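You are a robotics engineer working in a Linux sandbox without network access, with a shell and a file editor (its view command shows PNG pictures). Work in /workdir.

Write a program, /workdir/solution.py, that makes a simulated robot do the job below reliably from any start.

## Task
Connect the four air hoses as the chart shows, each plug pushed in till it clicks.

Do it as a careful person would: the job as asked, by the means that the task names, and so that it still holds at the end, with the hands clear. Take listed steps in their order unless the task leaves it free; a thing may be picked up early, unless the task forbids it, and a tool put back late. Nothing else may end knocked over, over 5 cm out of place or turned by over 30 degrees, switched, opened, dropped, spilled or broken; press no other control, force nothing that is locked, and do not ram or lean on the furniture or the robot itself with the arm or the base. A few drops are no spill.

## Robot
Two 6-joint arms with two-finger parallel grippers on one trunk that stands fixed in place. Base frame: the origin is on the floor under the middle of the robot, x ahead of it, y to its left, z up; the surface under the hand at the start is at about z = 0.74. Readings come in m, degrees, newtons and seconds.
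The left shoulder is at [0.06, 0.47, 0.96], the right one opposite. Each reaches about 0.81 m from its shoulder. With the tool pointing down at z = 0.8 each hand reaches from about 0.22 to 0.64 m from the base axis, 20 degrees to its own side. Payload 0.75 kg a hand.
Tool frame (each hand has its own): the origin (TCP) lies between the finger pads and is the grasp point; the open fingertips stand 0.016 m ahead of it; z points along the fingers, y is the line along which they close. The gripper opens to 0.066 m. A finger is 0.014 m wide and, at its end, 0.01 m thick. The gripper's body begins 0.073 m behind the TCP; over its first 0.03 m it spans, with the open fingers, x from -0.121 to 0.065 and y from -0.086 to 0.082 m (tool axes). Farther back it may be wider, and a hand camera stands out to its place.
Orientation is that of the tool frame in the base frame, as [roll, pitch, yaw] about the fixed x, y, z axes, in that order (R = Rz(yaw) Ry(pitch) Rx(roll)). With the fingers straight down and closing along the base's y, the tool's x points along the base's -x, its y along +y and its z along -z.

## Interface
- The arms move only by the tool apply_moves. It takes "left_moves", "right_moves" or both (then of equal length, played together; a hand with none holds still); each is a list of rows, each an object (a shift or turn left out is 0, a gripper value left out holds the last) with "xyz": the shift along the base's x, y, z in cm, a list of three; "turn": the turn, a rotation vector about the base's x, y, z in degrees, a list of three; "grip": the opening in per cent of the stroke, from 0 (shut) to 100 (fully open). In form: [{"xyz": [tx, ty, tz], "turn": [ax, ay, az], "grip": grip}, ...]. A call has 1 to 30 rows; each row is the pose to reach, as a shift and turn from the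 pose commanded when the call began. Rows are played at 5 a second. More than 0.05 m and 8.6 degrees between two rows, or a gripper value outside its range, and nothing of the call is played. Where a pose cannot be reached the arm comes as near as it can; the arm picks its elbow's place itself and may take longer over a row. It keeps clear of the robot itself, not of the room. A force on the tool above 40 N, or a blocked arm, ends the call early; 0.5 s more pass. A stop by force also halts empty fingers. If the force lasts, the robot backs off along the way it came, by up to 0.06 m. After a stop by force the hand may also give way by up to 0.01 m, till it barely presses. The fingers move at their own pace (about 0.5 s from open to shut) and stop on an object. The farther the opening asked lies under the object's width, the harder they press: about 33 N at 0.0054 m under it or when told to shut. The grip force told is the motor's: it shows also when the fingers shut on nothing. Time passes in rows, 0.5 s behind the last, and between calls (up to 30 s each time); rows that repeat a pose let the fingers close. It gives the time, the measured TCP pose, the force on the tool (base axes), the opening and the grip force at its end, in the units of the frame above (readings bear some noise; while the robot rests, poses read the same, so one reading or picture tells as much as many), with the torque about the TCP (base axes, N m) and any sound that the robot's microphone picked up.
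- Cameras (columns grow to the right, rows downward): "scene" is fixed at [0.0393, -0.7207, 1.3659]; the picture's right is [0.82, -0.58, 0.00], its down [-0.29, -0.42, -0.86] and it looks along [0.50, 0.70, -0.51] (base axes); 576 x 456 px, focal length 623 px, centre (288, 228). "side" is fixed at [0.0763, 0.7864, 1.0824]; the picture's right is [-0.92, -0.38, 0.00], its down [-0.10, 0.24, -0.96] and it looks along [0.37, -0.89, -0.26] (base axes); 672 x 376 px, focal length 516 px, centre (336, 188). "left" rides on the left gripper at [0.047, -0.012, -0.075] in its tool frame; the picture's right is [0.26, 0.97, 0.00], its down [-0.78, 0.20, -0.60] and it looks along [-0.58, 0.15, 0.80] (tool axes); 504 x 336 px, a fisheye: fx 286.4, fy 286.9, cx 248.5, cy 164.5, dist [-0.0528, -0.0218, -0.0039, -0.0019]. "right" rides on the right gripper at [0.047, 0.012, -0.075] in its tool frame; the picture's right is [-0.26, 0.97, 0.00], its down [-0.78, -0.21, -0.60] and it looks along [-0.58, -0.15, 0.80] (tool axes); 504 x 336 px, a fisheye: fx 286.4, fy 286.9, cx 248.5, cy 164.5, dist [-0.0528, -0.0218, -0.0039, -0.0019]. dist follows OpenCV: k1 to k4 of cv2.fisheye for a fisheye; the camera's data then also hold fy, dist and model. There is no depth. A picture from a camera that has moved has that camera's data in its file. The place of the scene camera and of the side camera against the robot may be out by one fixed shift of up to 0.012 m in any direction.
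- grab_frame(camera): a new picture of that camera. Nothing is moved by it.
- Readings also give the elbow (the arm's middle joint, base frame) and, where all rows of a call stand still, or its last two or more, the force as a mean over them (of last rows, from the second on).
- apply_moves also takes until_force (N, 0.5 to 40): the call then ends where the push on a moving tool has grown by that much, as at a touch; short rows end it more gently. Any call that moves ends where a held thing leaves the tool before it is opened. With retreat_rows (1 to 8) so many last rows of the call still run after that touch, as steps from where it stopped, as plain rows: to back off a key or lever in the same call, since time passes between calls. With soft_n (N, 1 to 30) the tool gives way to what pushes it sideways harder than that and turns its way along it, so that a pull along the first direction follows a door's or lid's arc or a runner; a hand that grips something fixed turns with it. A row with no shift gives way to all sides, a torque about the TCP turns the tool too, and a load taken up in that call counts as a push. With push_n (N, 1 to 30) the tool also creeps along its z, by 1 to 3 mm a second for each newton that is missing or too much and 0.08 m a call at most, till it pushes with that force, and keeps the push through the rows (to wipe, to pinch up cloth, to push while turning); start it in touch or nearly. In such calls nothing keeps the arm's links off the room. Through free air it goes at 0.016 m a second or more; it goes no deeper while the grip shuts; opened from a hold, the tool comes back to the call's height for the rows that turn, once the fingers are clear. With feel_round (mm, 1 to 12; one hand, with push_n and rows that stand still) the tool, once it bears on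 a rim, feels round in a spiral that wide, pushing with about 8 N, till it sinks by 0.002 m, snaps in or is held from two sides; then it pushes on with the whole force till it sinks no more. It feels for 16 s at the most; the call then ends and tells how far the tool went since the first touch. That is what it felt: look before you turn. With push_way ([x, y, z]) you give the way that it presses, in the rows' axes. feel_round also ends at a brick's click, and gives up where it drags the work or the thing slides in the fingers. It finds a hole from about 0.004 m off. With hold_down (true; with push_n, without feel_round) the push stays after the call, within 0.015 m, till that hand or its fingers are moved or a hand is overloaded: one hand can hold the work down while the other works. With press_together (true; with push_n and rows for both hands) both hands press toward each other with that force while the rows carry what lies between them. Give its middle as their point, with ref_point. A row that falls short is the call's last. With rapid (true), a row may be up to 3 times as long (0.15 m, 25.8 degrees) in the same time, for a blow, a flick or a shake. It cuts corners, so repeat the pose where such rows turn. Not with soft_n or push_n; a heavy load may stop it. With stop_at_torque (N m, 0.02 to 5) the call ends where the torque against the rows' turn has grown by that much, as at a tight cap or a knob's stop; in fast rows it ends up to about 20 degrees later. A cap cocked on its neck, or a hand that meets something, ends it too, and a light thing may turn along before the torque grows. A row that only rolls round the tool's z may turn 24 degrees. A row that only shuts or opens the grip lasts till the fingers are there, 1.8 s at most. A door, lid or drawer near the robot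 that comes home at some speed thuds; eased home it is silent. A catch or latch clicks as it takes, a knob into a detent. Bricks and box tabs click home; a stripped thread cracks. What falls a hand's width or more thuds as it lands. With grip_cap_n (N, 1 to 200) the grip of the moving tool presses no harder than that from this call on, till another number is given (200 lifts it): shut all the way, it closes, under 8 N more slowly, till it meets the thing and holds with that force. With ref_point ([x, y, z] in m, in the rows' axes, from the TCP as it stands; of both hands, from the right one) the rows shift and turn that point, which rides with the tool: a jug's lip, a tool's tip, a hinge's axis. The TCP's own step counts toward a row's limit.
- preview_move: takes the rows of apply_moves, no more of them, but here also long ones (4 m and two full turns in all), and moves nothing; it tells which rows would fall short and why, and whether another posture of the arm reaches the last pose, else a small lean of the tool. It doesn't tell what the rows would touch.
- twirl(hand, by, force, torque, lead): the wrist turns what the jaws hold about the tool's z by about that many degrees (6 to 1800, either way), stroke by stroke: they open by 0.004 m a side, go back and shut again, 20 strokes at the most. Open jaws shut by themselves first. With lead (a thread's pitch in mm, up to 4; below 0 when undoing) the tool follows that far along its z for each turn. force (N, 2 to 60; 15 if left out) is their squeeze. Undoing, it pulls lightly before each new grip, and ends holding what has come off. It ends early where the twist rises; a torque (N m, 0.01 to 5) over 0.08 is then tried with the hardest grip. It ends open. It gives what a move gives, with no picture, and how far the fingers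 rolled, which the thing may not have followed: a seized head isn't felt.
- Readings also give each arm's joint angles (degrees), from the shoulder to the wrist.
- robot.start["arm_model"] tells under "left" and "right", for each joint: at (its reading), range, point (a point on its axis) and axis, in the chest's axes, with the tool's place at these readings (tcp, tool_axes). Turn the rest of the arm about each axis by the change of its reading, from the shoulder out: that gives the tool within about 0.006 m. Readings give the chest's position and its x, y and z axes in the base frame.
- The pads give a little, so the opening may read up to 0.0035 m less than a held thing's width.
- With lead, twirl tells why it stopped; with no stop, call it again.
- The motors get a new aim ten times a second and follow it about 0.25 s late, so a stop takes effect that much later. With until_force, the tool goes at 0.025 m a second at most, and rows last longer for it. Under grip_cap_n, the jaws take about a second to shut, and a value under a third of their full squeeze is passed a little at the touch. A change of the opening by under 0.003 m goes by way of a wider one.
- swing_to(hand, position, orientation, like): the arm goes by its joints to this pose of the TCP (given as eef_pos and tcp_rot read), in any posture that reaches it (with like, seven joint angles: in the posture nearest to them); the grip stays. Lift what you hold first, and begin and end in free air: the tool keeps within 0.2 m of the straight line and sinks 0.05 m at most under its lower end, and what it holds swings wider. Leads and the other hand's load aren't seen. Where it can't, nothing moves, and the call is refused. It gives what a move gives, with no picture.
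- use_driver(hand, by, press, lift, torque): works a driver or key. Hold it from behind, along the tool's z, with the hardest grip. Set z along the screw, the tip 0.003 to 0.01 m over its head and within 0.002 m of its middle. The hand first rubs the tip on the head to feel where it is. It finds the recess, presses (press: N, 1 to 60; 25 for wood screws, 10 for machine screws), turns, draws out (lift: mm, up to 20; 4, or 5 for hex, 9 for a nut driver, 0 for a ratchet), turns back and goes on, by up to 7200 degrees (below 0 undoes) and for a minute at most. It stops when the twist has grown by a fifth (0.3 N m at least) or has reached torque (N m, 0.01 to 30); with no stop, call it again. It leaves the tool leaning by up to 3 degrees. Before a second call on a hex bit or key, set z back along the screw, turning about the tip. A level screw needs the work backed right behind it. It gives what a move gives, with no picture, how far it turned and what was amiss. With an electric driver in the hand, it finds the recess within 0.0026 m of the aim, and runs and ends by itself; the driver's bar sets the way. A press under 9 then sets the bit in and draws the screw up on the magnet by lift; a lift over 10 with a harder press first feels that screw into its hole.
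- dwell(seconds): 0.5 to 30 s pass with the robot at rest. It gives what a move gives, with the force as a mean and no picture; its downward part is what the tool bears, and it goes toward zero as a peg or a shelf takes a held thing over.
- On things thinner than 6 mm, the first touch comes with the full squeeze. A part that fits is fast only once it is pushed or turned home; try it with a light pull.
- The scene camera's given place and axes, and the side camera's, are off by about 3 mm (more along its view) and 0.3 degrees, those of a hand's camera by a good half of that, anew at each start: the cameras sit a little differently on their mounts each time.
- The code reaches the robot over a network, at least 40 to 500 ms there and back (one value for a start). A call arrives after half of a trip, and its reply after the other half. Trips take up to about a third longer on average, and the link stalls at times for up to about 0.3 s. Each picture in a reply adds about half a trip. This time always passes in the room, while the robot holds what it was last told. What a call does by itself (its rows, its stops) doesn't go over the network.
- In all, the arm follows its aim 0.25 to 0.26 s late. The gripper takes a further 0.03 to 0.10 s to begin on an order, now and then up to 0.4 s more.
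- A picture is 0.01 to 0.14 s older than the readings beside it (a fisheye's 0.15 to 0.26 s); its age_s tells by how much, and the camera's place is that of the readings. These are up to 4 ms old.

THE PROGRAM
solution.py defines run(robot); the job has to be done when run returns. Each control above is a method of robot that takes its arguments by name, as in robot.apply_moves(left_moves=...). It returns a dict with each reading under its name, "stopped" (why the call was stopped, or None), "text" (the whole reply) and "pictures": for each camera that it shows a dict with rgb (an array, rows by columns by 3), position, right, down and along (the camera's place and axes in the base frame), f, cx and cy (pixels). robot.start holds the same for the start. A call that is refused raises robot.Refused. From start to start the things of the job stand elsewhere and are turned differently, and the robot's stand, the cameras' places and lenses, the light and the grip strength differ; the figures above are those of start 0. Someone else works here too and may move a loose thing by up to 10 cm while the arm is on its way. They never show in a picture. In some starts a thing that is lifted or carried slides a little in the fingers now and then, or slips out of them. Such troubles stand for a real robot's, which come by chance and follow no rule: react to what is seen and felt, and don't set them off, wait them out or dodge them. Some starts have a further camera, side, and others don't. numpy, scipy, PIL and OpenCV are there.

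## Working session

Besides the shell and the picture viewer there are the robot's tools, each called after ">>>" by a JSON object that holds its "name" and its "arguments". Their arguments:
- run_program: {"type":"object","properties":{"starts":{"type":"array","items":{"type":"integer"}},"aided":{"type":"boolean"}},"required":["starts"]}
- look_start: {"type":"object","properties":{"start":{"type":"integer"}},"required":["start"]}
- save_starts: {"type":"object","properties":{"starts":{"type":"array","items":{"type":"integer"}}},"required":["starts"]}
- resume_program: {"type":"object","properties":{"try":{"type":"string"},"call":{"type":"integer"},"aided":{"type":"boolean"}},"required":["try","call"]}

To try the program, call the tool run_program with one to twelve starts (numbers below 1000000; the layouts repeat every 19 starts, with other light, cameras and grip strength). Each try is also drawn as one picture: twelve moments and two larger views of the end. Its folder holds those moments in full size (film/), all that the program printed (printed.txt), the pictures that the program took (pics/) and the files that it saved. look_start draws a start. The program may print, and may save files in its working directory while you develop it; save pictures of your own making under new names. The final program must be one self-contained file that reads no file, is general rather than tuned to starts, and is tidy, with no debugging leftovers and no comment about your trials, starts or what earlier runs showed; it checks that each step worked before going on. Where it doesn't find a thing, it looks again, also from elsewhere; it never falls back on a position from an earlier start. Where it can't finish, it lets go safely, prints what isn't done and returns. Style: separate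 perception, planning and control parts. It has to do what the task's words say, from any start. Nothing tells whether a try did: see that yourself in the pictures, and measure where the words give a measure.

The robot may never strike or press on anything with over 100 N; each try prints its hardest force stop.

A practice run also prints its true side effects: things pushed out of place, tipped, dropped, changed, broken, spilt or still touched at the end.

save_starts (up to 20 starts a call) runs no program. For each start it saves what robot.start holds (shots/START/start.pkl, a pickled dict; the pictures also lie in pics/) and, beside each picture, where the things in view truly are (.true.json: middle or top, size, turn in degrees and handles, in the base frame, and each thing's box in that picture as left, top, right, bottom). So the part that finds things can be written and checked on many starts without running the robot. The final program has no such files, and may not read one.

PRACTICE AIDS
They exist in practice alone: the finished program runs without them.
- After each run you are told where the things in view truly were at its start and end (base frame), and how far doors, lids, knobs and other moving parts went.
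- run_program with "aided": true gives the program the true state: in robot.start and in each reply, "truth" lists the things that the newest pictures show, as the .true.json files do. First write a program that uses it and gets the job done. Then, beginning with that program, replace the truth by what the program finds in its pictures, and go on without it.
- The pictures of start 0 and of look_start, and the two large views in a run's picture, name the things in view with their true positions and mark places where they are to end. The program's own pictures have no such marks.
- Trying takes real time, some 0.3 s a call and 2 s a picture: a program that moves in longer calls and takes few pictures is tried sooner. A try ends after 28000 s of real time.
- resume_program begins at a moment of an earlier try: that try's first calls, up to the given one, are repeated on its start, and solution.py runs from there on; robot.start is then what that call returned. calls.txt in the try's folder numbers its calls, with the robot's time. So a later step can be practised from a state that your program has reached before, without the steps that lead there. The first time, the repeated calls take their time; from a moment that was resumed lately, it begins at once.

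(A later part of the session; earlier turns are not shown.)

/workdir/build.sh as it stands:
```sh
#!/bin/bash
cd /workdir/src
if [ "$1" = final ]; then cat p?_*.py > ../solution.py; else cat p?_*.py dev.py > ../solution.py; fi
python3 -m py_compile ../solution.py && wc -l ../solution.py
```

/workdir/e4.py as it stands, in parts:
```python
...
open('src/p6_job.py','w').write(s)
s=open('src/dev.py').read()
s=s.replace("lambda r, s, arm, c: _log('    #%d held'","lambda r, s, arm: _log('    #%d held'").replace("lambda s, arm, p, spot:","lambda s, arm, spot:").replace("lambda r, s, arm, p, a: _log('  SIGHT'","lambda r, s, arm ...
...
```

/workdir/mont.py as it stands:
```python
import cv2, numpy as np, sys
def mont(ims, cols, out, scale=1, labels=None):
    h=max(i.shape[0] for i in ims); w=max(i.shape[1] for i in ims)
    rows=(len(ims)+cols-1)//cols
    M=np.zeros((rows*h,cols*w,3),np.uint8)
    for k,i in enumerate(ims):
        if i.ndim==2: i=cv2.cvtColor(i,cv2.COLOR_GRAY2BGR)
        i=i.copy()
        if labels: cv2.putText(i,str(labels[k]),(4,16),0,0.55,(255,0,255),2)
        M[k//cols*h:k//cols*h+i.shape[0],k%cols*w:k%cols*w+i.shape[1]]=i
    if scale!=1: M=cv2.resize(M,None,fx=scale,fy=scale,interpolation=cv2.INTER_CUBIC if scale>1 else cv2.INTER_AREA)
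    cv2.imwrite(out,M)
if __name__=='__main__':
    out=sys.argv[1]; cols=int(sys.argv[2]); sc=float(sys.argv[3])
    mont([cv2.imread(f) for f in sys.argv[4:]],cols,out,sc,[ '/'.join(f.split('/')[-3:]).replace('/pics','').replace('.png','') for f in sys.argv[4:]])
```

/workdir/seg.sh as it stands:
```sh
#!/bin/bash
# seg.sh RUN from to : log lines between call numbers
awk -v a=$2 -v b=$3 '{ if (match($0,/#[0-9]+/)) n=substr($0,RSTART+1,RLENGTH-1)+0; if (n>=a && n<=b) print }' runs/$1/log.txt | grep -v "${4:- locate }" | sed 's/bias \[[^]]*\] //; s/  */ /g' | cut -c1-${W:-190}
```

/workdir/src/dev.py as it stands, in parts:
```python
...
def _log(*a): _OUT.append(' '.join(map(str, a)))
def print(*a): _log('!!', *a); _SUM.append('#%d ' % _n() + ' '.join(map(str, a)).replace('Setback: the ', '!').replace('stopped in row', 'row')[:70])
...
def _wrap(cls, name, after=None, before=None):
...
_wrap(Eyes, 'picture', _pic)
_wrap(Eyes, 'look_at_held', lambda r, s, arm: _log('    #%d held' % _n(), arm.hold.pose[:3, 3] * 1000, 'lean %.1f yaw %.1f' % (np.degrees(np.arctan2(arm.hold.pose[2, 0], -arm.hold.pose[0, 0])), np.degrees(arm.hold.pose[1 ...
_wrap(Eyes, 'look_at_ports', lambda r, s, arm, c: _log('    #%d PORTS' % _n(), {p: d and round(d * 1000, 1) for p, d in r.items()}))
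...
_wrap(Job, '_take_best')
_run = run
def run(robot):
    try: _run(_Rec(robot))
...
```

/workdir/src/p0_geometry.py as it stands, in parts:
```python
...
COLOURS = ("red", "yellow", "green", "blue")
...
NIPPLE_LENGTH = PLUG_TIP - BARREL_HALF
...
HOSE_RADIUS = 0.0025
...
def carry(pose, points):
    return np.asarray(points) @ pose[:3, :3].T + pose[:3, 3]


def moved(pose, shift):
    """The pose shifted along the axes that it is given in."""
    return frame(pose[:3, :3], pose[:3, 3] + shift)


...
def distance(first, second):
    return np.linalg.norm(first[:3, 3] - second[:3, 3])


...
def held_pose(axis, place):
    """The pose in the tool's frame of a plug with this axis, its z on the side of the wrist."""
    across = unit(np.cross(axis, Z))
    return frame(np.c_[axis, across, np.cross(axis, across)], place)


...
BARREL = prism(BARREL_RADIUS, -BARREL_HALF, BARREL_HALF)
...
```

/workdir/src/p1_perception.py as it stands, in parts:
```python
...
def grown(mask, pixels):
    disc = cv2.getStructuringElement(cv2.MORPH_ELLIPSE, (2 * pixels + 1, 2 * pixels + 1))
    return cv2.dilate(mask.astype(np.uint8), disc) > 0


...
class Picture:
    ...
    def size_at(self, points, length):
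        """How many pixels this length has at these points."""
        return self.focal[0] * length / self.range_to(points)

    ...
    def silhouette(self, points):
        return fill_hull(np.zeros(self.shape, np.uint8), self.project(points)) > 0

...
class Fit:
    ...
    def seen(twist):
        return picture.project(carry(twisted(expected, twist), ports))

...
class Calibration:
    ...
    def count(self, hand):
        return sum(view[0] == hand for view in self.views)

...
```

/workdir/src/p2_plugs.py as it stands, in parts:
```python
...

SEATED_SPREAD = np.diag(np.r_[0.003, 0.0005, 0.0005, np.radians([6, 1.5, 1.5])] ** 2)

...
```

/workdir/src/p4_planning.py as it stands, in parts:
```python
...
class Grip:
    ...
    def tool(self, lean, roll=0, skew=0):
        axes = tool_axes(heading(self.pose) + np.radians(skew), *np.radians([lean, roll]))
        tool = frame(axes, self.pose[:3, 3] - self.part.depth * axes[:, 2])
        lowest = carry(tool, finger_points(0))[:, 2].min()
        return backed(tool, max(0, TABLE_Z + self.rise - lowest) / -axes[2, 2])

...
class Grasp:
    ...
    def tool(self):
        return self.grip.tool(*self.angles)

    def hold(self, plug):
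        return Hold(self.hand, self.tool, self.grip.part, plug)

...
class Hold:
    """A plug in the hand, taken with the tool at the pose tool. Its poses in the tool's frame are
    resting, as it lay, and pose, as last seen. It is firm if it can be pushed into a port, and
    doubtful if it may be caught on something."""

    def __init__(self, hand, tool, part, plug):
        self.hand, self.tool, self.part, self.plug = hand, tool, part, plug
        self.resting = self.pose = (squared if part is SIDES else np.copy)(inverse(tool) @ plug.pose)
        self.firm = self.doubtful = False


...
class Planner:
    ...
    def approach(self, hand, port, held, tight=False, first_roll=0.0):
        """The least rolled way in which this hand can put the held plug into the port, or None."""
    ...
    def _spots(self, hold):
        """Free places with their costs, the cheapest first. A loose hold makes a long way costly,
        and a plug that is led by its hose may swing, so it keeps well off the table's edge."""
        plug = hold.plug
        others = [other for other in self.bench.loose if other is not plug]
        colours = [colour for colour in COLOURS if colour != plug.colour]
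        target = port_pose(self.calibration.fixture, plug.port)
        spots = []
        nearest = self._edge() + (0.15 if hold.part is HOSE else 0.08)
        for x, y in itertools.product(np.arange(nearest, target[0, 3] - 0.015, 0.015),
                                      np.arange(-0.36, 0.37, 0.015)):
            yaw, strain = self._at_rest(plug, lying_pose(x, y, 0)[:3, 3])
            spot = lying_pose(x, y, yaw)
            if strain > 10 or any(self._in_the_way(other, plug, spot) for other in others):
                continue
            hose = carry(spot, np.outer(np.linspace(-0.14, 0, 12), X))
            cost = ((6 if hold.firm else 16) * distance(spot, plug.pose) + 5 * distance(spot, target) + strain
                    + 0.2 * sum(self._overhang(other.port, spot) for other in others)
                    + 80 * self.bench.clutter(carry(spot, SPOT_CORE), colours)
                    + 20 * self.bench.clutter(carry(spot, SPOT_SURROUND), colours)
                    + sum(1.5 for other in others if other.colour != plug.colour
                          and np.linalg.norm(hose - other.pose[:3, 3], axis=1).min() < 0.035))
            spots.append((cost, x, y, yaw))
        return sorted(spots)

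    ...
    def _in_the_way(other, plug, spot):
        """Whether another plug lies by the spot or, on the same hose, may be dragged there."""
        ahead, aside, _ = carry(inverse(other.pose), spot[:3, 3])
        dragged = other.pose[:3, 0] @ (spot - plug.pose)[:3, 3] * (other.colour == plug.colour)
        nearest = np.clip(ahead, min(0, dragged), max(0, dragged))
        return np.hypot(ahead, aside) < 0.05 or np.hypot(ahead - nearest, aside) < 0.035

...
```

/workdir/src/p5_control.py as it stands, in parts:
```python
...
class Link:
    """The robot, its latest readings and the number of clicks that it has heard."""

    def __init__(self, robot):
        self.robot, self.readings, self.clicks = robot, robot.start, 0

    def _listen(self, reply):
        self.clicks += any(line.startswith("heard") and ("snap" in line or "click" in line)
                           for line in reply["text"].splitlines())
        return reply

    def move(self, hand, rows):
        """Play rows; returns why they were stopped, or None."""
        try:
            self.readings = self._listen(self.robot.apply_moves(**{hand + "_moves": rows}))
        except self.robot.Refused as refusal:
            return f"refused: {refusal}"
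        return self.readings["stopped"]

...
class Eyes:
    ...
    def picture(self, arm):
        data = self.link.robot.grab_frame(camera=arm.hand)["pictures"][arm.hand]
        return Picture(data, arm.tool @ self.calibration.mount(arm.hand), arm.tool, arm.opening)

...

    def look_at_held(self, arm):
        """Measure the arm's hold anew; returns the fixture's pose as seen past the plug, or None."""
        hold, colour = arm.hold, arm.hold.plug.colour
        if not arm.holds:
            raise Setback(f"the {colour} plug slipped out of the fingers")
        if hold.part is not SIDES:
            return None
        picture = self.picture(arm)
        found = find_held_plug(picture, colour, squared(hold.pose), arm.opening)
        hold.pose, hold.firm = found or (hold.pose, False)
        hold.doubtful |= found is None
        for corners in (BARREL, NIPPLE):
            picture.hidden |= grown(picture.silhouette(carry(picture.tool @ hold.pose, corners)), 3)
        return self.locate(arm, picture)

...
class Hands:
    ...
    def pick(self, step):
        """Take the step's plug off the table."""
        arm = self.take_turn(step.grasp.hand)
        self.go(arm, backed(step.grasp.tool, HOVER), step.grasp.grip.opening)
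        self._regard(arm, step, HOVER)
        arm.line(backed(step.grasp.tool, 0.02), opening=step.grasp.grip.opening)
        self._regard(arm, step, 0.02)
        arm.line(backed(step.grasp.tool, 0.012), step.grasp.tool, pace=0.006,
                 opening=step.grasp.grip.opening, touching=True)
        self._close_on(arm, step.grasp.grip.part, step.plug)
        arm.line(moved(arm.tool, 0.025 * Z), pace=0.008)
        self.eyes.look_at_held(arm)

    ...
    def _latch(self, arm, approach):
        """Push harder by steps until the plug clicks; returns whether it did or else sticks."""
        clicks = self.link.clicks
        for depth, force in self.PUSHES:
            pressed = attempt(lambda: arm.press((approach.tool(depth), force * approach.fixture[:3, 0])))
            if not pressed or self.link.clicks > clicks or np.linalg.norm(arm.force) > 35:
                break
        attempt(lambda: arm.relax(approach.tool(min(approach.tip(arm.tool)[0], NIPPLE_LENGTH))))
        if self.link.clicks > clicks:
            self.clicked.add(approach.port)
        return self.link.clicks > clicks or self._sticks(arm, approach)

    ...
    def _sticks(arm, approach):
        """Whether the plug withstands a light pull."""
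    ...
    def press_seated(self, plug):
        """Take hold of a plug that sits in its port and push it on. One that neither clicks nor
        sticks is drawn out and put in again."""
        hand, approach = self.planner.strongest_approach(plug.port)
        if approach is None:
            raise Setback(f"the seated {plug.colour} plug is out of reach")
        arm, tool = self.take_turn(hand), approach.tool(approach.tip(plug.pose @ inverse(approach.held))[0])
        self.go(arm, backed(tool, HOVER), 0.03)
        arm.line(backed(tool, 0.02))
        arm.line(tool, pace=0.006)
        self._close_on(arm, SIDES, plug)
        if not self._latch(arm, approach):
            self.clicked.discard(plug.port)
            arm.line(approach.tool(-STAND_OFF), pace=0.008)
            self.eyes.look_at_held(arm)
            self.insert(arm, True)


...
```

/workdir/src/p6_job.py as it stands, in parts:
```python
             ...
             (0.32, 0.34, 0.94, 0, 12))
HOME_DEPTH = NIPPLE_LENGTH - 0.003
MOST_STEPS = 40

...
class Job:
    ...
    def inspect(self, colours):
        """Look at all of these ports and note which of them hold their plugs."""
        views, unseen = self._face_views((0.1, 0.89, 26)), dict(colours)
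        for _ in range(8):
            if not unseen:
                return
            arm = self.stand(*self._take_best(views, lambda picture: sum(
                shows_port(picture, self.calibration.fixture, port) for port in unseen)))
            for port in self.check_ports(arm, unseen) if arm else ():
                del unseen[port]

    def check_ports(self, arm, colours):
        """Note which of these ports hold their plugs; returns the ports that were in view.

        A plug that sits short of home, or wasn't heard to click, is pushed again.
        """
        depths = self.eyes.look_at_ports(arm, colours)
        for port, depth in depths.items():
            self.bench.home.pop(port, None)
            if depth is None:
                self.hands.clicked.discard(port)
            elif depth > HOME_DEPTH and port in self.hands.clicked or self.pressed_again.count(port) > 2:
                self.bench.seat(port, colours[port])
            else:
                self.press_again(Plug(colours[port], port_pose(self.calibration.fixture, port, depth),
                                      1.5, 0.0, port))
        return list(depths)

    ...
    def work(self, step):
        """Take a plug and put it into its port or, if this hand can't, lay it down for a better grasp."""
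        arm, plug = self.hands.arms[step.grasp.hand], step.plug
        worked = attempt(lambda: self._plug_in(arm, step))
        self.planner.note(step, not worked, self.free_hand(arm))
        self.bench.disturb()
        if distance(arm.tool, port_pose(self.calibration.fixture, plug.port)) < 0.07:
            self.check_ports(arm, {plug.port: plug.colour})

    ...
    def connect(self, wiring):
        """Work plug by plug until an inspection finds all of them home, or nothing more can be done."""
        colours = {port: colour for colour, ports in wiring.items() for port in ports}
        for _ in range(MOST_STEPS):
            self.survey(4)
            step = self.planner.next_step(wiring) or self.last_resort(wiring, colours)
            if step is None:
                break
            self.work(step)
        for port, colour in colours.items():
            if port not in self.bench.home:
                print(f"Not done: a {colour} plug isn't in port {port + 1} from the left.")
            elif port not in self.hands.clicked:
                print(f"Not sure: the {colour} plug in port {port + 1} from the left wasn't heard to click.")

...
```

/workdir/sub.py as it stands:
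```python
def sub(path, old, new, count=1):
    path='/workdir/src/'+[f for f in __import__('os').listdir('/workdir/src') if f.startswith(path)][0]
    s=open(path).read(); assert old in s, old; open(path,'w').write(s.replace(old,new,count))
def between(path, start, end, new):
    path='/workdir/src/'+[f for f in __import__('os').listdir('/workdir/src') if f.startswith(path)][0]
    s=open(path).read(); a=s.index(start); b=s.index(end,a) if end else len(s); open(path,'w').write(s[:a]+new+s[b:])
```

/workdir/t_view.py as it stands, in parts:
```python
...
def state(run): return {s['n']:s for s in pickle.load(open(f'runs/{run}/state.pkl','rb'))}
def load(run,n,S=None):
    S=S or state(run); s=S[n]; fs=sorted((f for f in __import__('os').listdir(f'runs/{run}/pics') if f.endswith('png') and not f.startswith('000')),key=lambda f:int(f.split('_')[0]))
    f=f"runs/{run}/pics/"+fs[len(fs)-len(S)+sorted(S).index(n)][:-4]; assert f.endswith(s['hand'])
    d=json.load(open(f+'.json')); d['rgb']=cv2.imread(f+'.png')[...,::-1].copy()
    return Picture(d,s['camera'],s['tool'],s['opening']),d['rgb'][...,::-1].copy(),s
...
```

View /workdir/v/a.png

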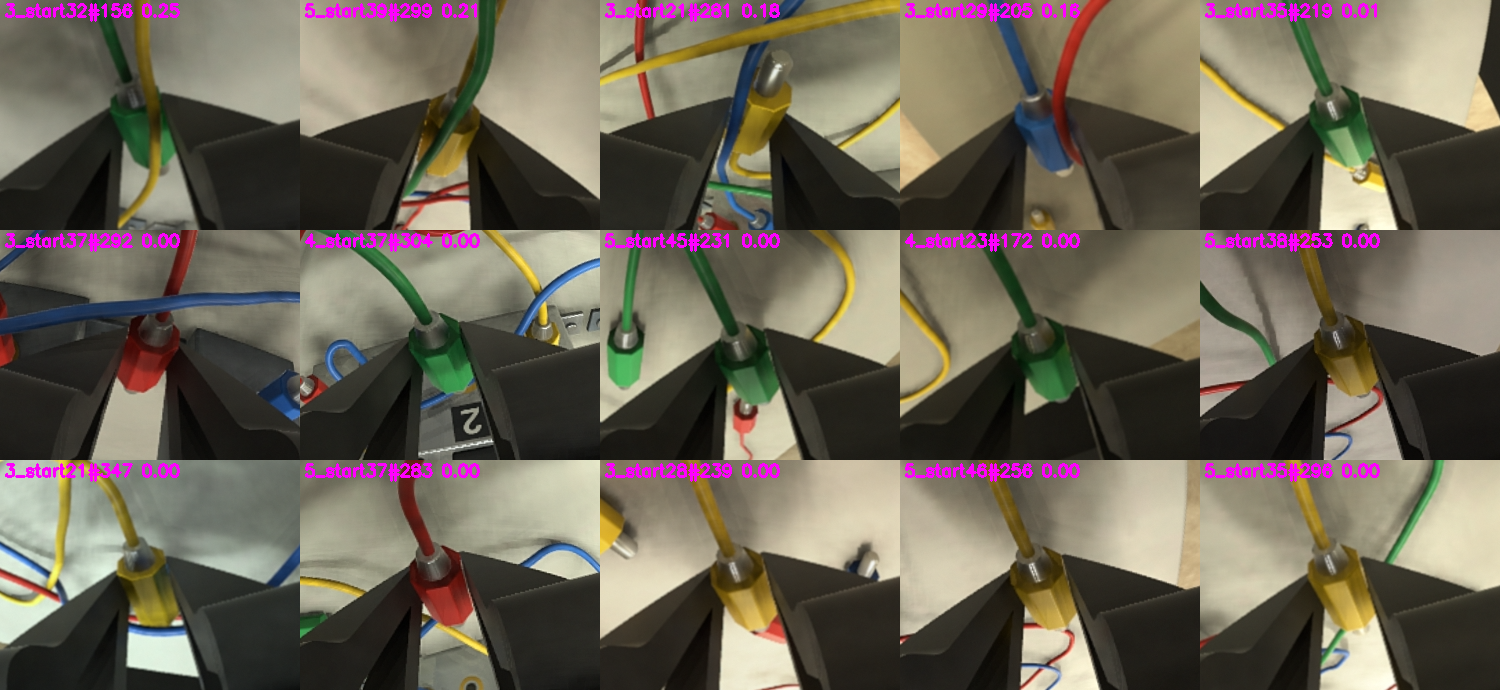

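```bash
cd /workdir && for a in "013_start32 150 170" "013_start21 275 295" "013_start29 199 219"; do echo "== $a"; W=170 ./seg.sh $a | grep -v " plugs \|known\|press"; done; grep -l "heard: pop" runs/*/log.txt; grep -c "passed its limit" runs/01[345]*/log.txt | grep -v ":0"
```

```text
== 013_start32 150 170
 REGARD (3, 'right', 0.028, 16, 0, 0) cost 5.8 direct 1 (0.3929 -0.2433 0.7482) yaw 42.7 pitch -1.6
 #151 r t=240 [ 384.48 -252.21 781.12] miss [-0.07 -1.25 0.36] F [-6.2 -4.1 2.9] w 0.0274
 REGARD (3, 'right', 0.028, 16, 0, 0) cost 5.8 direct 1 (0.3926 -0.2435 0.7488) yaw 43.1 pitch -0.3
 #153 r t=243 [ 388.35 -247.26 761.3 ] miss [-0.17 0.11 -0.23] F [-6.6 -3.3 4.6] w 0.0274
 #154 grip 0 0.0154 F [-6. -4.4 3.3] (0.3898 -0.2466 0.7618) yaw -136.5 pitch -16.2
 #155 r t=246 [ 390.05 -245.67 786.51] miss [ 0.26 0.94 -0.27] F [ 0.6 -0.3 -7.8] w 0.0154
 #156 held [-1.96 0.57 13.03] lean 20.2 yaw -0.6 firm True w 0.0154
 #157 r t=251 [444. -34.06 790.74] miss [ 4.78 -4.55 -0.81] F [2. 0.8 5.1] w 0.0154
 #158 held [-2.33 0.46 13.84] lean 18.2 yaw -0.0 firm True w 0.0154
 SIGHT (array([-22.46, -4.75, -0.01]), 0)
 #159 r t=253 [462.16 -33.06 789.82] miss [ 2.3 -3.66 -2.18] F [-12.5 -16.7 2. ] w 0.0154
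 #160 held [-2.85 0.27 14.71] lean 14.6 yaw 0.7 firm True w 0.0154
 SIGHT (array([-4.04, -3.9 , -1.18]), 0)
 #161 r t=254 [465.04 -32.95 791.5 ] miss [ 0.92 -3.77 -1.6 ] F [-12.7 -17.5 2.7] w 0.0154
 ENTER False [ 1.31 -0.57 -2.98] nudge [0. 0.]
 #163 r t=258 [448.63 -29.87 792.62] miss [ 1.71 -0.7 -0.48] F [12.9 17.3 -5. ] w 0.0154
 #164 held [-2.26 0.47 13.77] lean 19.2 yaw -0.4 firm True w 0.0154
 SIGHT (array([-19.17, -1. , -2.21]), 0)
 #165 r t=260 [460.67 -30.61 793.65] miss [ 1.01 -1.11 1.61] F [12. 15.2 -4.6] w 0.0154
 #166 held [-2.39 0.41 13.94] lean 16.7 yaw 0.0 firm True w 0.0154
 SIGHT (array([-6.17, -1.32, 2.67]), 0)
 #167 r t=261 [464.3 -30.34 791.1 ] miss [-0.25 -1.07 -1.43] F [-11.6 -15.6 1.2] w 0.0154
 ENTER False [ 0.34 -0.02 -3.19] nudge [0. 0.]
 #169 r t=265 [447.83 -29.78 792.04] miss [ 0.48 -0.52 -0.49] F [12.4 15.3 -5.3] w 0.0154
 #170 held [-2.22 0.39 13.96] lean 18.2 yaw -0.5 firm True w 0.0154
 SIGHT (array([-19.66, -0.92, -1.4 ]), 0)
== 013_start21 275 295
 REGARD (2, 'left', 0.028, 28, 0, 180) cost 16.7 direct 0 (0.3887 -0.0230 0.7495) yaw 137.2 pitch 3.1
 #276 l t=555 [381.31 -13.34 780.04] miss [2.73 0.32 0.93] F [-4.4 8.3 3. ] w 0.0278
 REGARD (2, 'left', 0.028, 28, 0, 180) cost 15.2 direct 0 (0.3895 -0.0232 0.7486) yaw 135.9 pitch 0.5
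 #278 l t=559 [385.2 -19.94 760.36] miss [-0.82 -0.08 -1.09] F [-5.6 9. 3.8] w 0.0278
 #279 grip 0 0.016 F [-4.1 6.3 4.9] (0.3855 -0.0232 0.7628) yaw 135.7 pitch -28.2
 #280 l t=562 [385.19 -22.41 785.44] miss [-0.29 0.83 -2.33] F [ 5. -10.4 -7.9] w 0.016
 #281 held [ 5.35 0.58 12.51] lean -152.5 yaw 1.1 firm True w 0.016
 LAY (0.3150 -0.1050 0.7480) yaw 165.3 pitch 0.0
!! Setback: the left arm didn't get where it should.
 LAY (0.3600 0.2250 0.7480) yaw 114.1 pitch 0.0
!! Setback: the left arm: stopped in row 22 (left hand): the force on the tool passed its limit at 40 N (the readings are from after the stop); the commanded pose is now 
 LAY (0.3150 -0.0600 0.7480) yaw 154.9 pitch 0.0
!! Setback: the left arm: stopped in row 13 (left hand): the arm was blocked; the commanded pose is now the measured one.
 #287 grip 0.026 0.0262 F [ 8.8 -12.2 -5.2] (0.3944 0.0114 0.8220) yaw 158.5 pitch -23.6
 #289 l t=582 [378.29 16.08 860.29] miss [ 2. 1.59 -2.84] F [ 7.5 -11.8 -4.9] w 0.0258
 #290 l t=584 [258.74 19.7 960.34] miss [-1.25 -0.32 0.34] F [ 0.8 -1.3 -5.6] w 0.0658
STEP #292 ('yellow', '(0.3671 0.0000 0.7481) yaw -177.5 pitch -0.6', "(6, 'right', 0.024, 16, -7, 0) cost 3.0 direct 1")
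 #293 l t=590 [339.57 357.31 959.82] miss [-0.43 -2.68 -0.18] F [ 8.8 -3.8 0.8] w 0.0658
!! Setback: the right arm didn't get where it should.
== 013_start29 199 219
 REGARD (4, 'right', 0.028, 22, 0, 0) cost 5.5 direct 1 (0.2942 -0.0521 0.7483) yaw -86.3 pitch 1.3
 #200 r t=325 [291.53 -37.69 779.87] miss [-1.66 -0.33 -0.28] F [0.8 2.4 4.2] w 0.0275
 REGARD (4, 'right', 0.028, 22, 0, 0) cost 5.5 direct 1 (0.2942 -0.0516 0.7493) yaw -86.7 pitch 0.5
 #202 r t=327 [293.24 -44.31 761.4 ] miss [-0.49 0.47 -0.21] F [0.6 1.2 3.3] w 0.0275
 #203 grip 0 0.0155 F [0.5 0.6 4.4] (0.2935 -0.0444 0.7610) yaw 92.9 pitch -22.2
 #204 r t=330 [294.91 -46.2 785.34] miss [ 1.47 -1.71 -0.7 ] F [ 3.4 7.2 -5.5] w 0.0156
 #205 held [-3.45 -0.01 13.58] lean 22.7 yaw 0.4 firm True w 0.0156
 #206 r t=335 [ 438.52 -121.77 791.72] miss [-0.82 1.55 0.55] F [0.6 3.5 3.6] w 0.0155
 #207 held [-4.15 -0.19 14.12] lean 22.5 yaw -0.3 firm True w 0.0155
 SIGHT (array([-28.05, 0.53, 0.21]), 0)
 #208 r t=337 [ 458.93 -122.36 792.03] miss [-0.63 0.69 0.48] F [-7. -8.9 2.9] w 0.0155
 #209 held [-3.69 -0.1 13.86] lean 20.5 yaw -0.3 firm True w 0.0155
 SIGHT (array([-8.2 , 0.78, 1.47]), 0)
 #210 r t=338 [ 464.35 -122.98 790.56] miss [-0.35 0.22 -1.23] F [-7.8 -8.9 2.5] w 0.0155
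 ENTER True [ 7.79 -0.23 0.92] nudge [0. 0.]
 #213 heard: snap
 PUSH True [14.52 -0.05 0.73]
 #215 grip 0.026 0.0259 F [ 3.9 4.4 -2.2] (0.4826 -0.1230 0.7923) yaw 179.7 pitch -20.7
 #216 r t=348 [ 468.83 -124.31 833.96] miss [ 2.18 -1.18 -0.4 ] F [ 9.3 9.7 -5.5] w 0.0258
 #217 PORTS {4: np.float64(13.9)}
 #218 r t=351 [258.45 -19.71 960.3 ] miss [-1.56 0.36 0.3 ] F [ 0.9 2.2 -5.3] w 0.0657
STEP #219 ('yellow', '(0.2615 -0.2141 0.7479) yaw 90.7 pitch -0.0', "(2, 'right', 0.031, 28, 7, 0) cost 0.7 direct 1")
runs/015_start39/log.txt
runs/013_start21/log.txt:1
runs/013_start35/log.txt:1
runs/015_start39/log.txt:2
```

```bash
cd /workdir && cat > t_snare.py <<'E'
from t_view import *
import glob,re
out=[]
for run in sys.argv[1:]:
    S=state(run); ns=sorted(S); L=open(f'runs/{run}/log.txt').read()
    for a,n in zip(ns,ns[1:]):
        if S[n]['hold'] is not None and S[a]['hold'] is None:
            pic,im,s=load(run,n,S)
            m=re.search(r'#%d held \[(.*?)\] lean (\S+)'%n,L)
            if not m: continue
            le=np.radians(float(m[2])); held=held_pose(np.array([-np.cos(le),0,np.sin(le)]),np.array([float(x) for x in m[1].split()])/1000)
            pose=pic.tool@held
            sil=pic.silhouette(carry(pose,BARREL)); c=max(COLOURS,key=lambda c:pic.masks[c][sil&~pic.hidden].mean())
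            ahead=pic.silhouette(carry(pose,np.array(list(itertools.product((0.02,0.034),(-0.008,0.008),(0.002,0.014))))))&~grown(sil,3)&~pic.hidden
            v=pic.masks[c][ahead].sum()/pic.size_at(pose[:3,3],0.005)**2
            cs,_=cv2.findContours(ahead.astype(np.uint8),0,1); cv2.drawContours(im,cs,-1,(255,0,255),1)
            out.append((v,run,n,im))
out.sort(key=lambda t:-t[0]); print(len(out),[(round(float(o[0]),2),o[1][4:],o[2]) for o in out[:12]])
mont([o[3][:250,100:400] for o in out[:10]],5,'v/a.png',1,['%s#%d %.2f'%(o[1][2:],o[2],o[0]) for o in out[:10]])
E
OMP_NUM_THREADS=1 python3 t_snare.py $(ls runs | grep "^01[345]_" | grep -v "013_start23\|start43"); cat runs/01[345]*/log.txt | grep PORTS | grep -o "float64([0-9.]*)" | tr -dc '0-9.\n' | sed 's/^64//' | python3 -c "
import sys,numpy as np
v=np.array([float(x) for x in sys.stdin]); print(len(v),np.sort(v)[:40],np.percentile(v,[5,50,95]))"
```

```text
238 [(2.47, 'start39', 208), (0.48, 'start33', 79), (0.41, 'start25', 98), (0.36, 'start25', 499), (0.24, 'start33', 260), (0.16, 'start21', 281), (0.08, 'start21', 262), (0.05, 'start38', 167), (0.0, 'start21', 48), (0.0, 'start21', 71), (0.0, 'start21', 88), (0.0, 'start21', 123)]
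342 [ 9.5  9.9 10.6 11.2 11.7 11.9 11.9 12.  12.  12.1 12.1 12.1 12.1 12.1
 12.2 12.2 12.3 12.5 12.5 12.5 12.6 12.6 12.7 12.7 12.8 12.8 12.8 12.8
 12.9 12.9 12.9 12.9 12.9 13.  13.  13.  13.  13.  13.1 13.1] [12.5 13.8 14.7]
```

View /workdir/v/a.png

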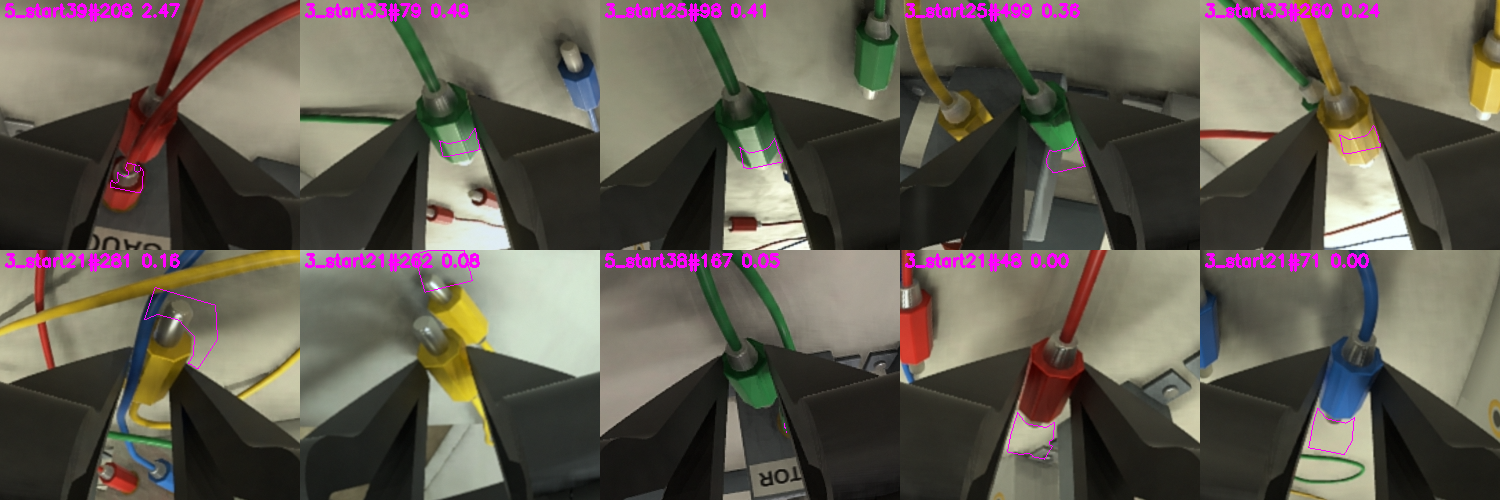

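```bash
cd /workdir && grep PORTS runs/01[345]*/log.txt | sed 's/np.float64(\([0-9.]*\))/\1/g; s/runs.//; s/.log.txt: *//' | grep -E ": (9|10|11|12)\.[0-9]" | grep -v "015_start39" | cut -c1-120
```

```text
013_start21#101 PORTS {0: 11.7}
013_start21#362 PORTS {3: 14.7, 4: 11.9, 5: 14.7}
013_start21#381 PORTS {0: 12.1, 1: 14.0}
013_start25#401 PORTS {0: 12.5, 1: 12.9}
013_start25#473 PORTS {0: 12.5, 1: 13.0}
013_start25#534 PORTS {0: 12.5, 1: 12.9}
013_start29#82 PORTS {1: 12.8}
013_start29#104 PORTS {0: 12.1}
013_start29#255 PORTS {0: 12.1, 1: 13.5}
013_start32#121 PORTS {0: 12.8}
013_start33#92 PORTS {7: 12.7}
013_start33#188 PORTS {0: 12.6}
013_start33#377 PORTS {6: 12.9}
013_start33#379 PORTS {2: 13.3, 3: 13.4, 4: 12.9, 5: 14.0}
013_start35#165 PORTS {1: 12.8}
013_start35#300 PORTS {4: 9.5}
013_start35#339 PORTS {2: 14.2, 3: 13.8, 4: 10.6, 5: 13.8}
013_start35#356 PORTS {0: 13.3, 1: 12.6}
014_start28#129 PORTS {1: 12.3}
014_start28#284 PORTS {0: 13.4, 1: 12.0}
014_start37#292 PORTS {3: 9.9}
014_start37#345 PORTS {2: 15.7, 3: 11.2, 4: 13.7, 5: 13.8}
015_start46#111 PORTS {1: 12.8}
015_start46#276 PORTS {0: 13.6, 1: 12.9}
```

```bash
cd /workdir && python3 - <<'E'
from sub import *
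sub('p2', '''SEATED_SPREAD =''', '''OVER_NIPPLE = np.array(list(itertools.product((0.02, 0.034), (-0.008, 0.008), (0.002, 0.014))))


def is_snared(picture, colour, pose):
    """Whether a hose runs between the fingers, over the held plug. Another one shows on the barrel,
    its own one only beyond it."""
    barrel = picture.silhouette(carry(pose, BARREL))
    beyond = picture.silhouette(carry(pose, OVER_NIPPLE)) & ~grown(barrel, 3)
    others = np.any([picture.masks[other] for other in COLOURS if other != colour], axis=0)
    square = picture.size_at(pose[:3, 3], 2 * HOSE_RADIUS) ** 2
    return max((others & barrel).sum(), (picture.masks[colour] & beyond).sum()) > square


SEATED_SPREAD =''')
sub('p4', '''    resting, as it lay, and pose, as last seen. It is firm if it can be pushed into a port, and
    doubtful if it may be caught on something."""''', '''    resting, as it lay, and pose, as last seen. It is firm if it can be pushed into a port, snared
    if a hose is between the fingers with it, and doubtful if it may be caught on something else."""''')
sub('p4', "self.firm = self.doubtful = False", "self.firm = self.snared = self.doubtful = False")
sub('p4', '''        """Free places with their costs, the cheapest first. A loose hold makes a long way costly,
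        and a plug that is led by its hose may swing, so it keeps well off the table's edge."""''',
'''        """Free places with their costs, the cheapest first. A loose hold makes a long way costly, and
        a snared plug goes just far enough for the hose to spring off it. A plug that is led by its
        hose may swing, so it keeps well off the table's edge."""''')
sub('p4', '''            if strain > 10 or any(self._in_the_way(other, plug, spot) for other in others):
''', '''            if (strain > 10 or any(self._in_the_way(other, plug, spot) for other in others)
                    or hold.snared and not 0.03 < distance(spot, plug.pose) < 0.07):
''')
sub('p5', '''        hold.doubtful |= found is None
''', '''        hold.snared = is_snared(picture, colour, picture.tool @ hold.pose)
        hold.firm &= not hold.snared
        hold.doubtful |= found is None
''')
E
cat > t_snare.py <<'E'
from t_view import *
import glob,re
out=[]
for run in sys.argv[1:]:
    S=state(run); ns=sorted(S); L=open(f'runs/{run}/log.txt').read()
    for a,n in zip(ns,ns[1:]):
        if S[n]['hold'] is not None:
            m=re.search(r'#%d held \[(.*?)\] lean (\S+)'%n,L)
            if not m: continue
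            pic,im,s=load(run,n,S)
            le=np.radians(float(m[2])); held=held_pose(np.array([-np.cos(le),0,np.sin(le)]),np.array([float(x) for x in m[1].split()])/1000)
            pose=pic.tool@held; barrel=pic.silhouette(carry(pose,BARREL)); c=max(COLOURS,key=lambda c:pic.masks[c][barrel].mean())
            beyond = pic.silhouette(carry(pose, OVER_NIPPLE)) & ~grown(barrel, 3)
            others = np.any([pic.masks[o] for o in COLOURS if o != c], axis=0); sq=pic.size_at(pose[:3, 3], 2 * HOSE_RADIUS) ** 2
            v=((others & barrel).sum()/sq, (pic.masks[c] & beyond).sum()/sq)
            if max(v)>0.45: print(run,n,'first' if S[a]['hold'] is None else '',np.round(v,2),flush=True)
E
export OMP_NUM_THREADS=1; (python3 t_snare.py 013_start32 013_start21 013_start29 $(ls runs | grep "^014_") > o1.txt & python3 t_snare.py $(ls runs | grep "^015_") > o2.txt; wait); cat o1.txt o2.txt
```

```text
013_start32 134  [0.   0.84]
013_start32 136  [0.   1.13]
013_start32 156 first [4.86 0.  ]
013_start32 158  [6.88 0.  ]
013_start32 160  [7.11 0.  ]
013_start32 164  [7.08 0.  ]
013_start32 166  [6.88 0.  ]
013_start32 170  [7.03 0.  ]
013_start32 172  [6.8 0. ]
013_start32 231  [0. 1.]
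013_start32 233  [0.   1.23]
013_start21 281 first [3.76 0.16]
013_start21 308  [0.   0.58]
013_start21 326  [0. 1.]
013_start21 328  [0.   1.15]
013_start21 352  [0.  1.4]
013_start29 141  [0.   1.19]
013_start29 145  [0.   0.86]
013_start29 147  [0.05 0.82]
013_start29 205 first [3.54 0.  ]
013_start29 207  [3.22 0.  ]
013_start29 209  [3.11 0.  ]
013_start29 238  [0.   0.74]
013_start29 240  [0.   1.13]
014_start23 100  [0.   1.24]
014_start23 106  [0.   0.97]
014_start23 130  [0.   1.33]
014_start28 85  [0.   1.33]
014_start28 91  [0.   1.58]
014_start28 97  [0.   1.16]
014_start28 207  [0.   1.47]
014_start37 130  [0.   1.05]
014_start37 153  [0.   1.06]
014_start37 202  [0.   0.76]
014_start37 204  [0.   1.75]
015_start35 233  [0.   0.81]
015_start35 276  [0.03 1.21]
015_start35 278  [0.   1.23]
015_start35 299  [0.   1.18]
015_start35 301  [0.   1.13]
015_start37 132  [0.   1.49]
015_start37 134  [0.   1.06]
015_start37 156  [0.   1.28]
015_start37 158  [0.   1.12]
015_start38 146  [0.   1.34]
015_start38 148  [0.   1.62]
015_start38 256  [0.   1.38]
015_start38 258  [0.   1.65]
015_start39 159  [0.   1.35]
015_start39 161  [0.01 1.5 ]
015_start39 208 first [0.   3.39]
015_start39 212  [0.  1.8]
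015_start39 299 first [4.14 0.  ]
015_start39 319  [0.   1.53]
015_start39 321  [0.   1.66]
015_start45 116  [0.   1.24]
015_start45 118  [0.   1.22]
015_start45 155  [0.   1.02]
015_start45 306  [0.   1.14]
015_start45 308  [0.   1.44]
015_start46 236  [0.   1.24]
015_start46 238  [0.   1.22]
015_start46 259  [0.   1.63]
015_start46 261  [0.   1.66]
015_start48 223  [0.   1.51]
015_start48 246  [0.   1.56]
015_start48 248  [0.  1.6]
015_start48 269  [0.  1.2]
015_start48 285  [0.   0.82]
015_start48 305  [0.   1.45]
015_start48 307  [0.   1.86]
```

```bash
cd /workdir && python3 - <<'E'
from sub import *
sub('p5', '''        hold.snared = is_snared(picture, colour, picture.tool @ hold.pose)
        hold.firm &= not hold.snared
''', '''        hold.snared |= just_lifted and is_snared(picture, colour, picture.tool @ hold.pose)
        hold.firm &= not hold.snared
''')
sub('p5', "def look_at_held(self, arm):", "def look_at_held(self, arm, just_lifted=False):")
sub('p5', '''        arm.line(moved(arm.tool, 0.025 * Z), pace=0.008)
        self.eyes.look_at_held(arm)''', '''        arm.line(moved(arm.tool, 0.025 * Z), pace=0.008)
        self.eyes.look_at_held(arm, just_lifted=True)''')
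sub('p5', '''    """The robot, its latest readings and the number of clicks that it has heard."""

    def __init__(self, robot):
        self.robot, self.readings, self.clicks = robot, robot.start, 0

    def _listen(self, reply):
        self.clicks += any(line.startswith("heard") and ("snap" in line or "click" in line)
                           for line in reply["text"].splitlines())
        return reply
''', '''    """The robot, its latest readings, and how many plugs it has heard click in and pop out."""

    def __init__(self, robot):
        self.robot, self.readings, self.clicks, self.pops = robot, robot.start, 0, 0

    def _listen(self, reply):
        heard = " ".join(line for line in reply["text"].splitlines() if line.startswith("heard"))
        self.clicks += "snap" in heard or "click" in heard
        self.pops += "pop" in heard
        return reply
''')
sub('p5', '''        """Push harder by steps until the plug clicks; returns whether it did or else sticks."""''', '''        """Push harder by steps until the plug clicks; returns whether it has clicked or else sticks."""''')
sub('p5', "return self.link.clicks > clicks or self._sticks(arm, approach)", "return approach.port in self.clicked or self._sticks(arm, approach)")
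sub('p5', '''        if not self._latch(arm, approach):
            self.clicked.discard(plug.port)
''', '''        if not self._latch(arm, approach):
''')
sub('p6', '''HOME_DEPTH = NIPPLE_LENGTH - 0.003
''', '')
sub('p6', "for port in self.check_ports(arm, unseen) if arm else ():", "for port in self.check_ports(arm, unseen, 0.0014) if arm else ():")
sub('p6', '''    def check_ports(self, arm, colours):''', '''    def check_ports(self, arm, colours, slack):''')
sub('p6', '''        A plug that sits short of home, or wasn't heard to click, is pushed again.
''', '''        A plug that seems short of home by more than slack, or wasn't heard to click, is pushed again.
''')
sub('p6', '''            self.bench.home.pop(port, None)
            if depth is None:
                self.hands.clicked.discard(port)
            elif depth > HOME_DEPTH and port in self.hands.clicked or self.pressed_again.count(port) > 2:
''', '''            self.bench.home.pop(port, None)
            pushes = self.pressed_again.count(port)
            if depth is None:
                self.hands.clicked.discard(port)
            elif pushes > 2 or port in self.hands.clicked and NIPPLE_LENGTH - depth < slack * (1 + pushes):
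''')
sub('p6', "self.check_ports(arm, {plug.port: plug.colour})", "self.check_ports(arm, {plug.port: plug.colour}, 0.003)")
sub('p6', '''            self.work(step)
''', '''            pops = self.link.pops
            self.work(step)
            if self.link.pops > pops:
                self.inspect(dict(self.bench.home))
''')
s=open('src/dev.py').read()
s=s.replace("_wrap(Eyes, 'look_at_held', lambda r, s, arm: _log(","_wrap(Eyes, 'look_at_held', lambda r, s, arm, **k: (k and arm.hold.snared and _SUM.append('SNARED')) or _log(")
s=s.replace("'firm', arm.hold.firm,","'firm', arm.hold.firm, 'snared', arm.hold.snared,")
s=s.replace("_run = run\n","""_PRESS_ALL = True
if _PRESS_ALL:
    _cp = Job.check_ports
    def _check(s, arm, colours, slack):
        if slack < 0.002:
            for p in colours: s.hands.clicked.discard(p) if p % 2 and p not in s.pressed_again else None
            slack = -0.01 if not all(p in s.pressed_again for p in colours) else slack
        return _cp(s, arm, colours, slack)
    Job.check_ports = _check
_run = run
""")
open('src/dev.py','w').write(s)
E
./build.sh
```

```text
2434 ../solution.py
```

>>> {"name": "run_program", "arguments": {"starts": [43,39]}}

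```text
start 43: the program ran to its end; ended at 943 s after 522 calls; force stops 0; side effects: none; picture: runs/016_start43/film.png
truly, at the start (base frame, m): blue air hose middle [0.259, 0.203, 0.743]; blue hose plug middle [0.32, 0.084, 0.748], turned 43.0 degrees; blue hose plug middle [0.363, 0.12, 0.748], turned 43.0 degrees; yellow air hose middle [0.258, -0.265, 0.743]; yellow hose plug middle [0.292, -0.136, 0.748], turned -24.0 degrees; yellow hose plug middle [0.342, -0.162, 0.748], turned -24.0 degrees; red air hose middle [0.472, 0.3, 0.743]; red hose plug middle [0.427, 0.185, 0.748], turned -22.0 degrees; red hose plug middle [0.478, 0.163, 0.748], turned -21.0 degrees; green air hose middle [0.387, -0.215, 0.743]; green hose plug middle [0.394, -0.082, 0.748], turned -12.0 degrees; green hose plug middle [0.448, -0.097, 0.748], turned -12.0 degrees
truly, at the end (base frame, m): blue air hose middle [0.399, 0.171, 0.764]; blue hose plug middle [0.494, 0.028, 0.78], turned 155.0 degrees; blue hose plug middle [0.494, 0.335, 0.78], turned 131.0 degrees; yellow air hose middle [0.385, -0.016, 0.765]; yellow hose plug middle [0.494, 0.116, 0.78], turned -90.0 degrees; yellow hose plug middle [0.494, -0.122, 0.78], turned 72.0 degrees; red air hose middle [0.394, 0.105, 0.761]; red hose plug middle [0.49, -0.016, 0.78], turned -44.0 degrees; red hose plug middle [0.494, 0.222, 0.78], turned 118.0 degrees; green air hose middle [0.392, -0.081, 0.758]; green hose plug middle [0.492, 0.072, 0.78], turned 93.0 degrees; green hose plug middle [0.494, -0.235, 0.78], turned 106.0 degrees
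pull True [11.57 -0.28  1.63] NOCLICK #421 press_seated 4 (0.4903 0.0293 0.7800) yaw 0.1 pitch 0.0 ok #432 press_seated 5 (0.4911 -0.0147 0.7800) yaw 0.1 pitch 0.0 #444 pull True [9.74 0.1  1.14] NOCLICK #448 press_seated 6 (0.4921 -0.1206 0.7800) yaw 0.1 pitch 0.0 ok #459 press_seated 7 (0.4911 -0.2336 0.7800) yaw 0.1 pitch 0.0 #469 pull False [ 7.31 -0.16  0.29] NOCLICK ok #486 press_seated 0 (0.4903 0.3364 0.7800) yaw 0.1 pitch 0.0 ok #497 press_seated 1 (0.4895 0.2234 0.7800) yaw 0.1 pitch 0.0 #507 pull False [ 7.99 -0.02  0.67] NOCLICK ok #521 Not sure: the green plug in port 4 from the left wasn't heard to click #521 Not sure: the red plug in port 6 from the left wasn't heard to click. t=943

start 39: the program ran to its end; ended at 716 s after 411 calls; force stops 0; side effects: none; picture: runs/016_start39/film.png
truly, at the start (base frame, m): blue air hose middle [0.261, 0.292, 0.743]; blue hose plug middle [0.286, 0.161, 0.748], turned 26.0 degrees; blue hose plug middle [0.338, 0.183, 0.748], turned 26.0 degrees; yellow air hose middle [0.375, -0.081, 0.743]; yellow hose plug middle [0.366, 0.05, 0.748], turned -1.0 degrees; yellow hose plug middle [0.422, 0.046, 0.748], turned -1.0 degrees; red air hose middle [0.426, 0.365, 0.743]; red hose plug middle [0.4, 0.234, 0.748], turned 4.0 degrees; red hose plug middle [0.456, 0.235, 0.748], turned 4.0 degrees; green air hose middle [0.44, -0.215, 0.743]; green hose plug middle [0.417, -0.084, 0.748], turned 0.0 degrees; green hose plug middle [0.473, -0.086, 0.748], turned 0.0 degrees; hose chart middle [0.697, 0.089, 0.898], turned -97.0 degrees
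truly, at the end (base frame, m): blue air hose middle [0.392, 0.222, 0.763]; blue hose plug middle [0.494, 0.078, 0.78], turned 126.0 degrees; blue hose plug middle [0.494, 0.385, 0.78], turned -129.0 degrees; yellow air hose middle [0.379, 0.049, 0.757]; yellow hose plug middle [0.494, 0.166, 0.78], turned 90.0 degrees; yellow hose plug middle [0.494, -0.072, 0.78], turned -89.0 degrees; red air hose middle [0.383, 0.168, 0.761]; red hose plug middle [0.491, 0.035, 0.78], turned 13.0 degrees; red hose plug middle [0.494, 0.272, 0.78], turned -154.0 degrees; green air hose middle [0.391, -0.032, 0.761]; green hose plug middle [0.491, 0.122, 0.78], turned 107.0 degrees; green hose plug middle [0.494, -0.185, 0.78], turned 95.0 degrees
0.0790 0.7800) yaw 0.4 pitch 0.0 ok #308 press_seated 5 (0.4929 0.0350 0.7800) yaw 0.4 pitch 0.0 #319 pull True [ 9.78 -0.54  1.26] NOCLICK #323 press_seated 2 (0.4923 0.1670 0.7800) yaw 0.4 pitch 0.0 ok #334 press_seated 1 (0.4909 0.2730 0.7800) yaw 0.4 pitch 0.0 #344 pull False [ 5.67 -0.07  0.21] NOCLICK ok #361 press_seated 6 (0.4938 -0.0710 0.7800) yaw 0.3 pitch 0.0 ok #372 press_seated 7 (0.4939 -0.1840 0.7800) yaw 0.3 pitch 0.0 #382 pull False [ 7.84 -0.75 -0.94] NOCLICK ok #399 press_seated 0 (0.4902 0.3860 0.7800) yaw 0.3 pitch 0.0 ok #410 Not sure: the green plug in port 4 from the left wasn't heard to click #410 Not sure: the red plug in port 6 from the left wasn't heard to click. t=716
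```

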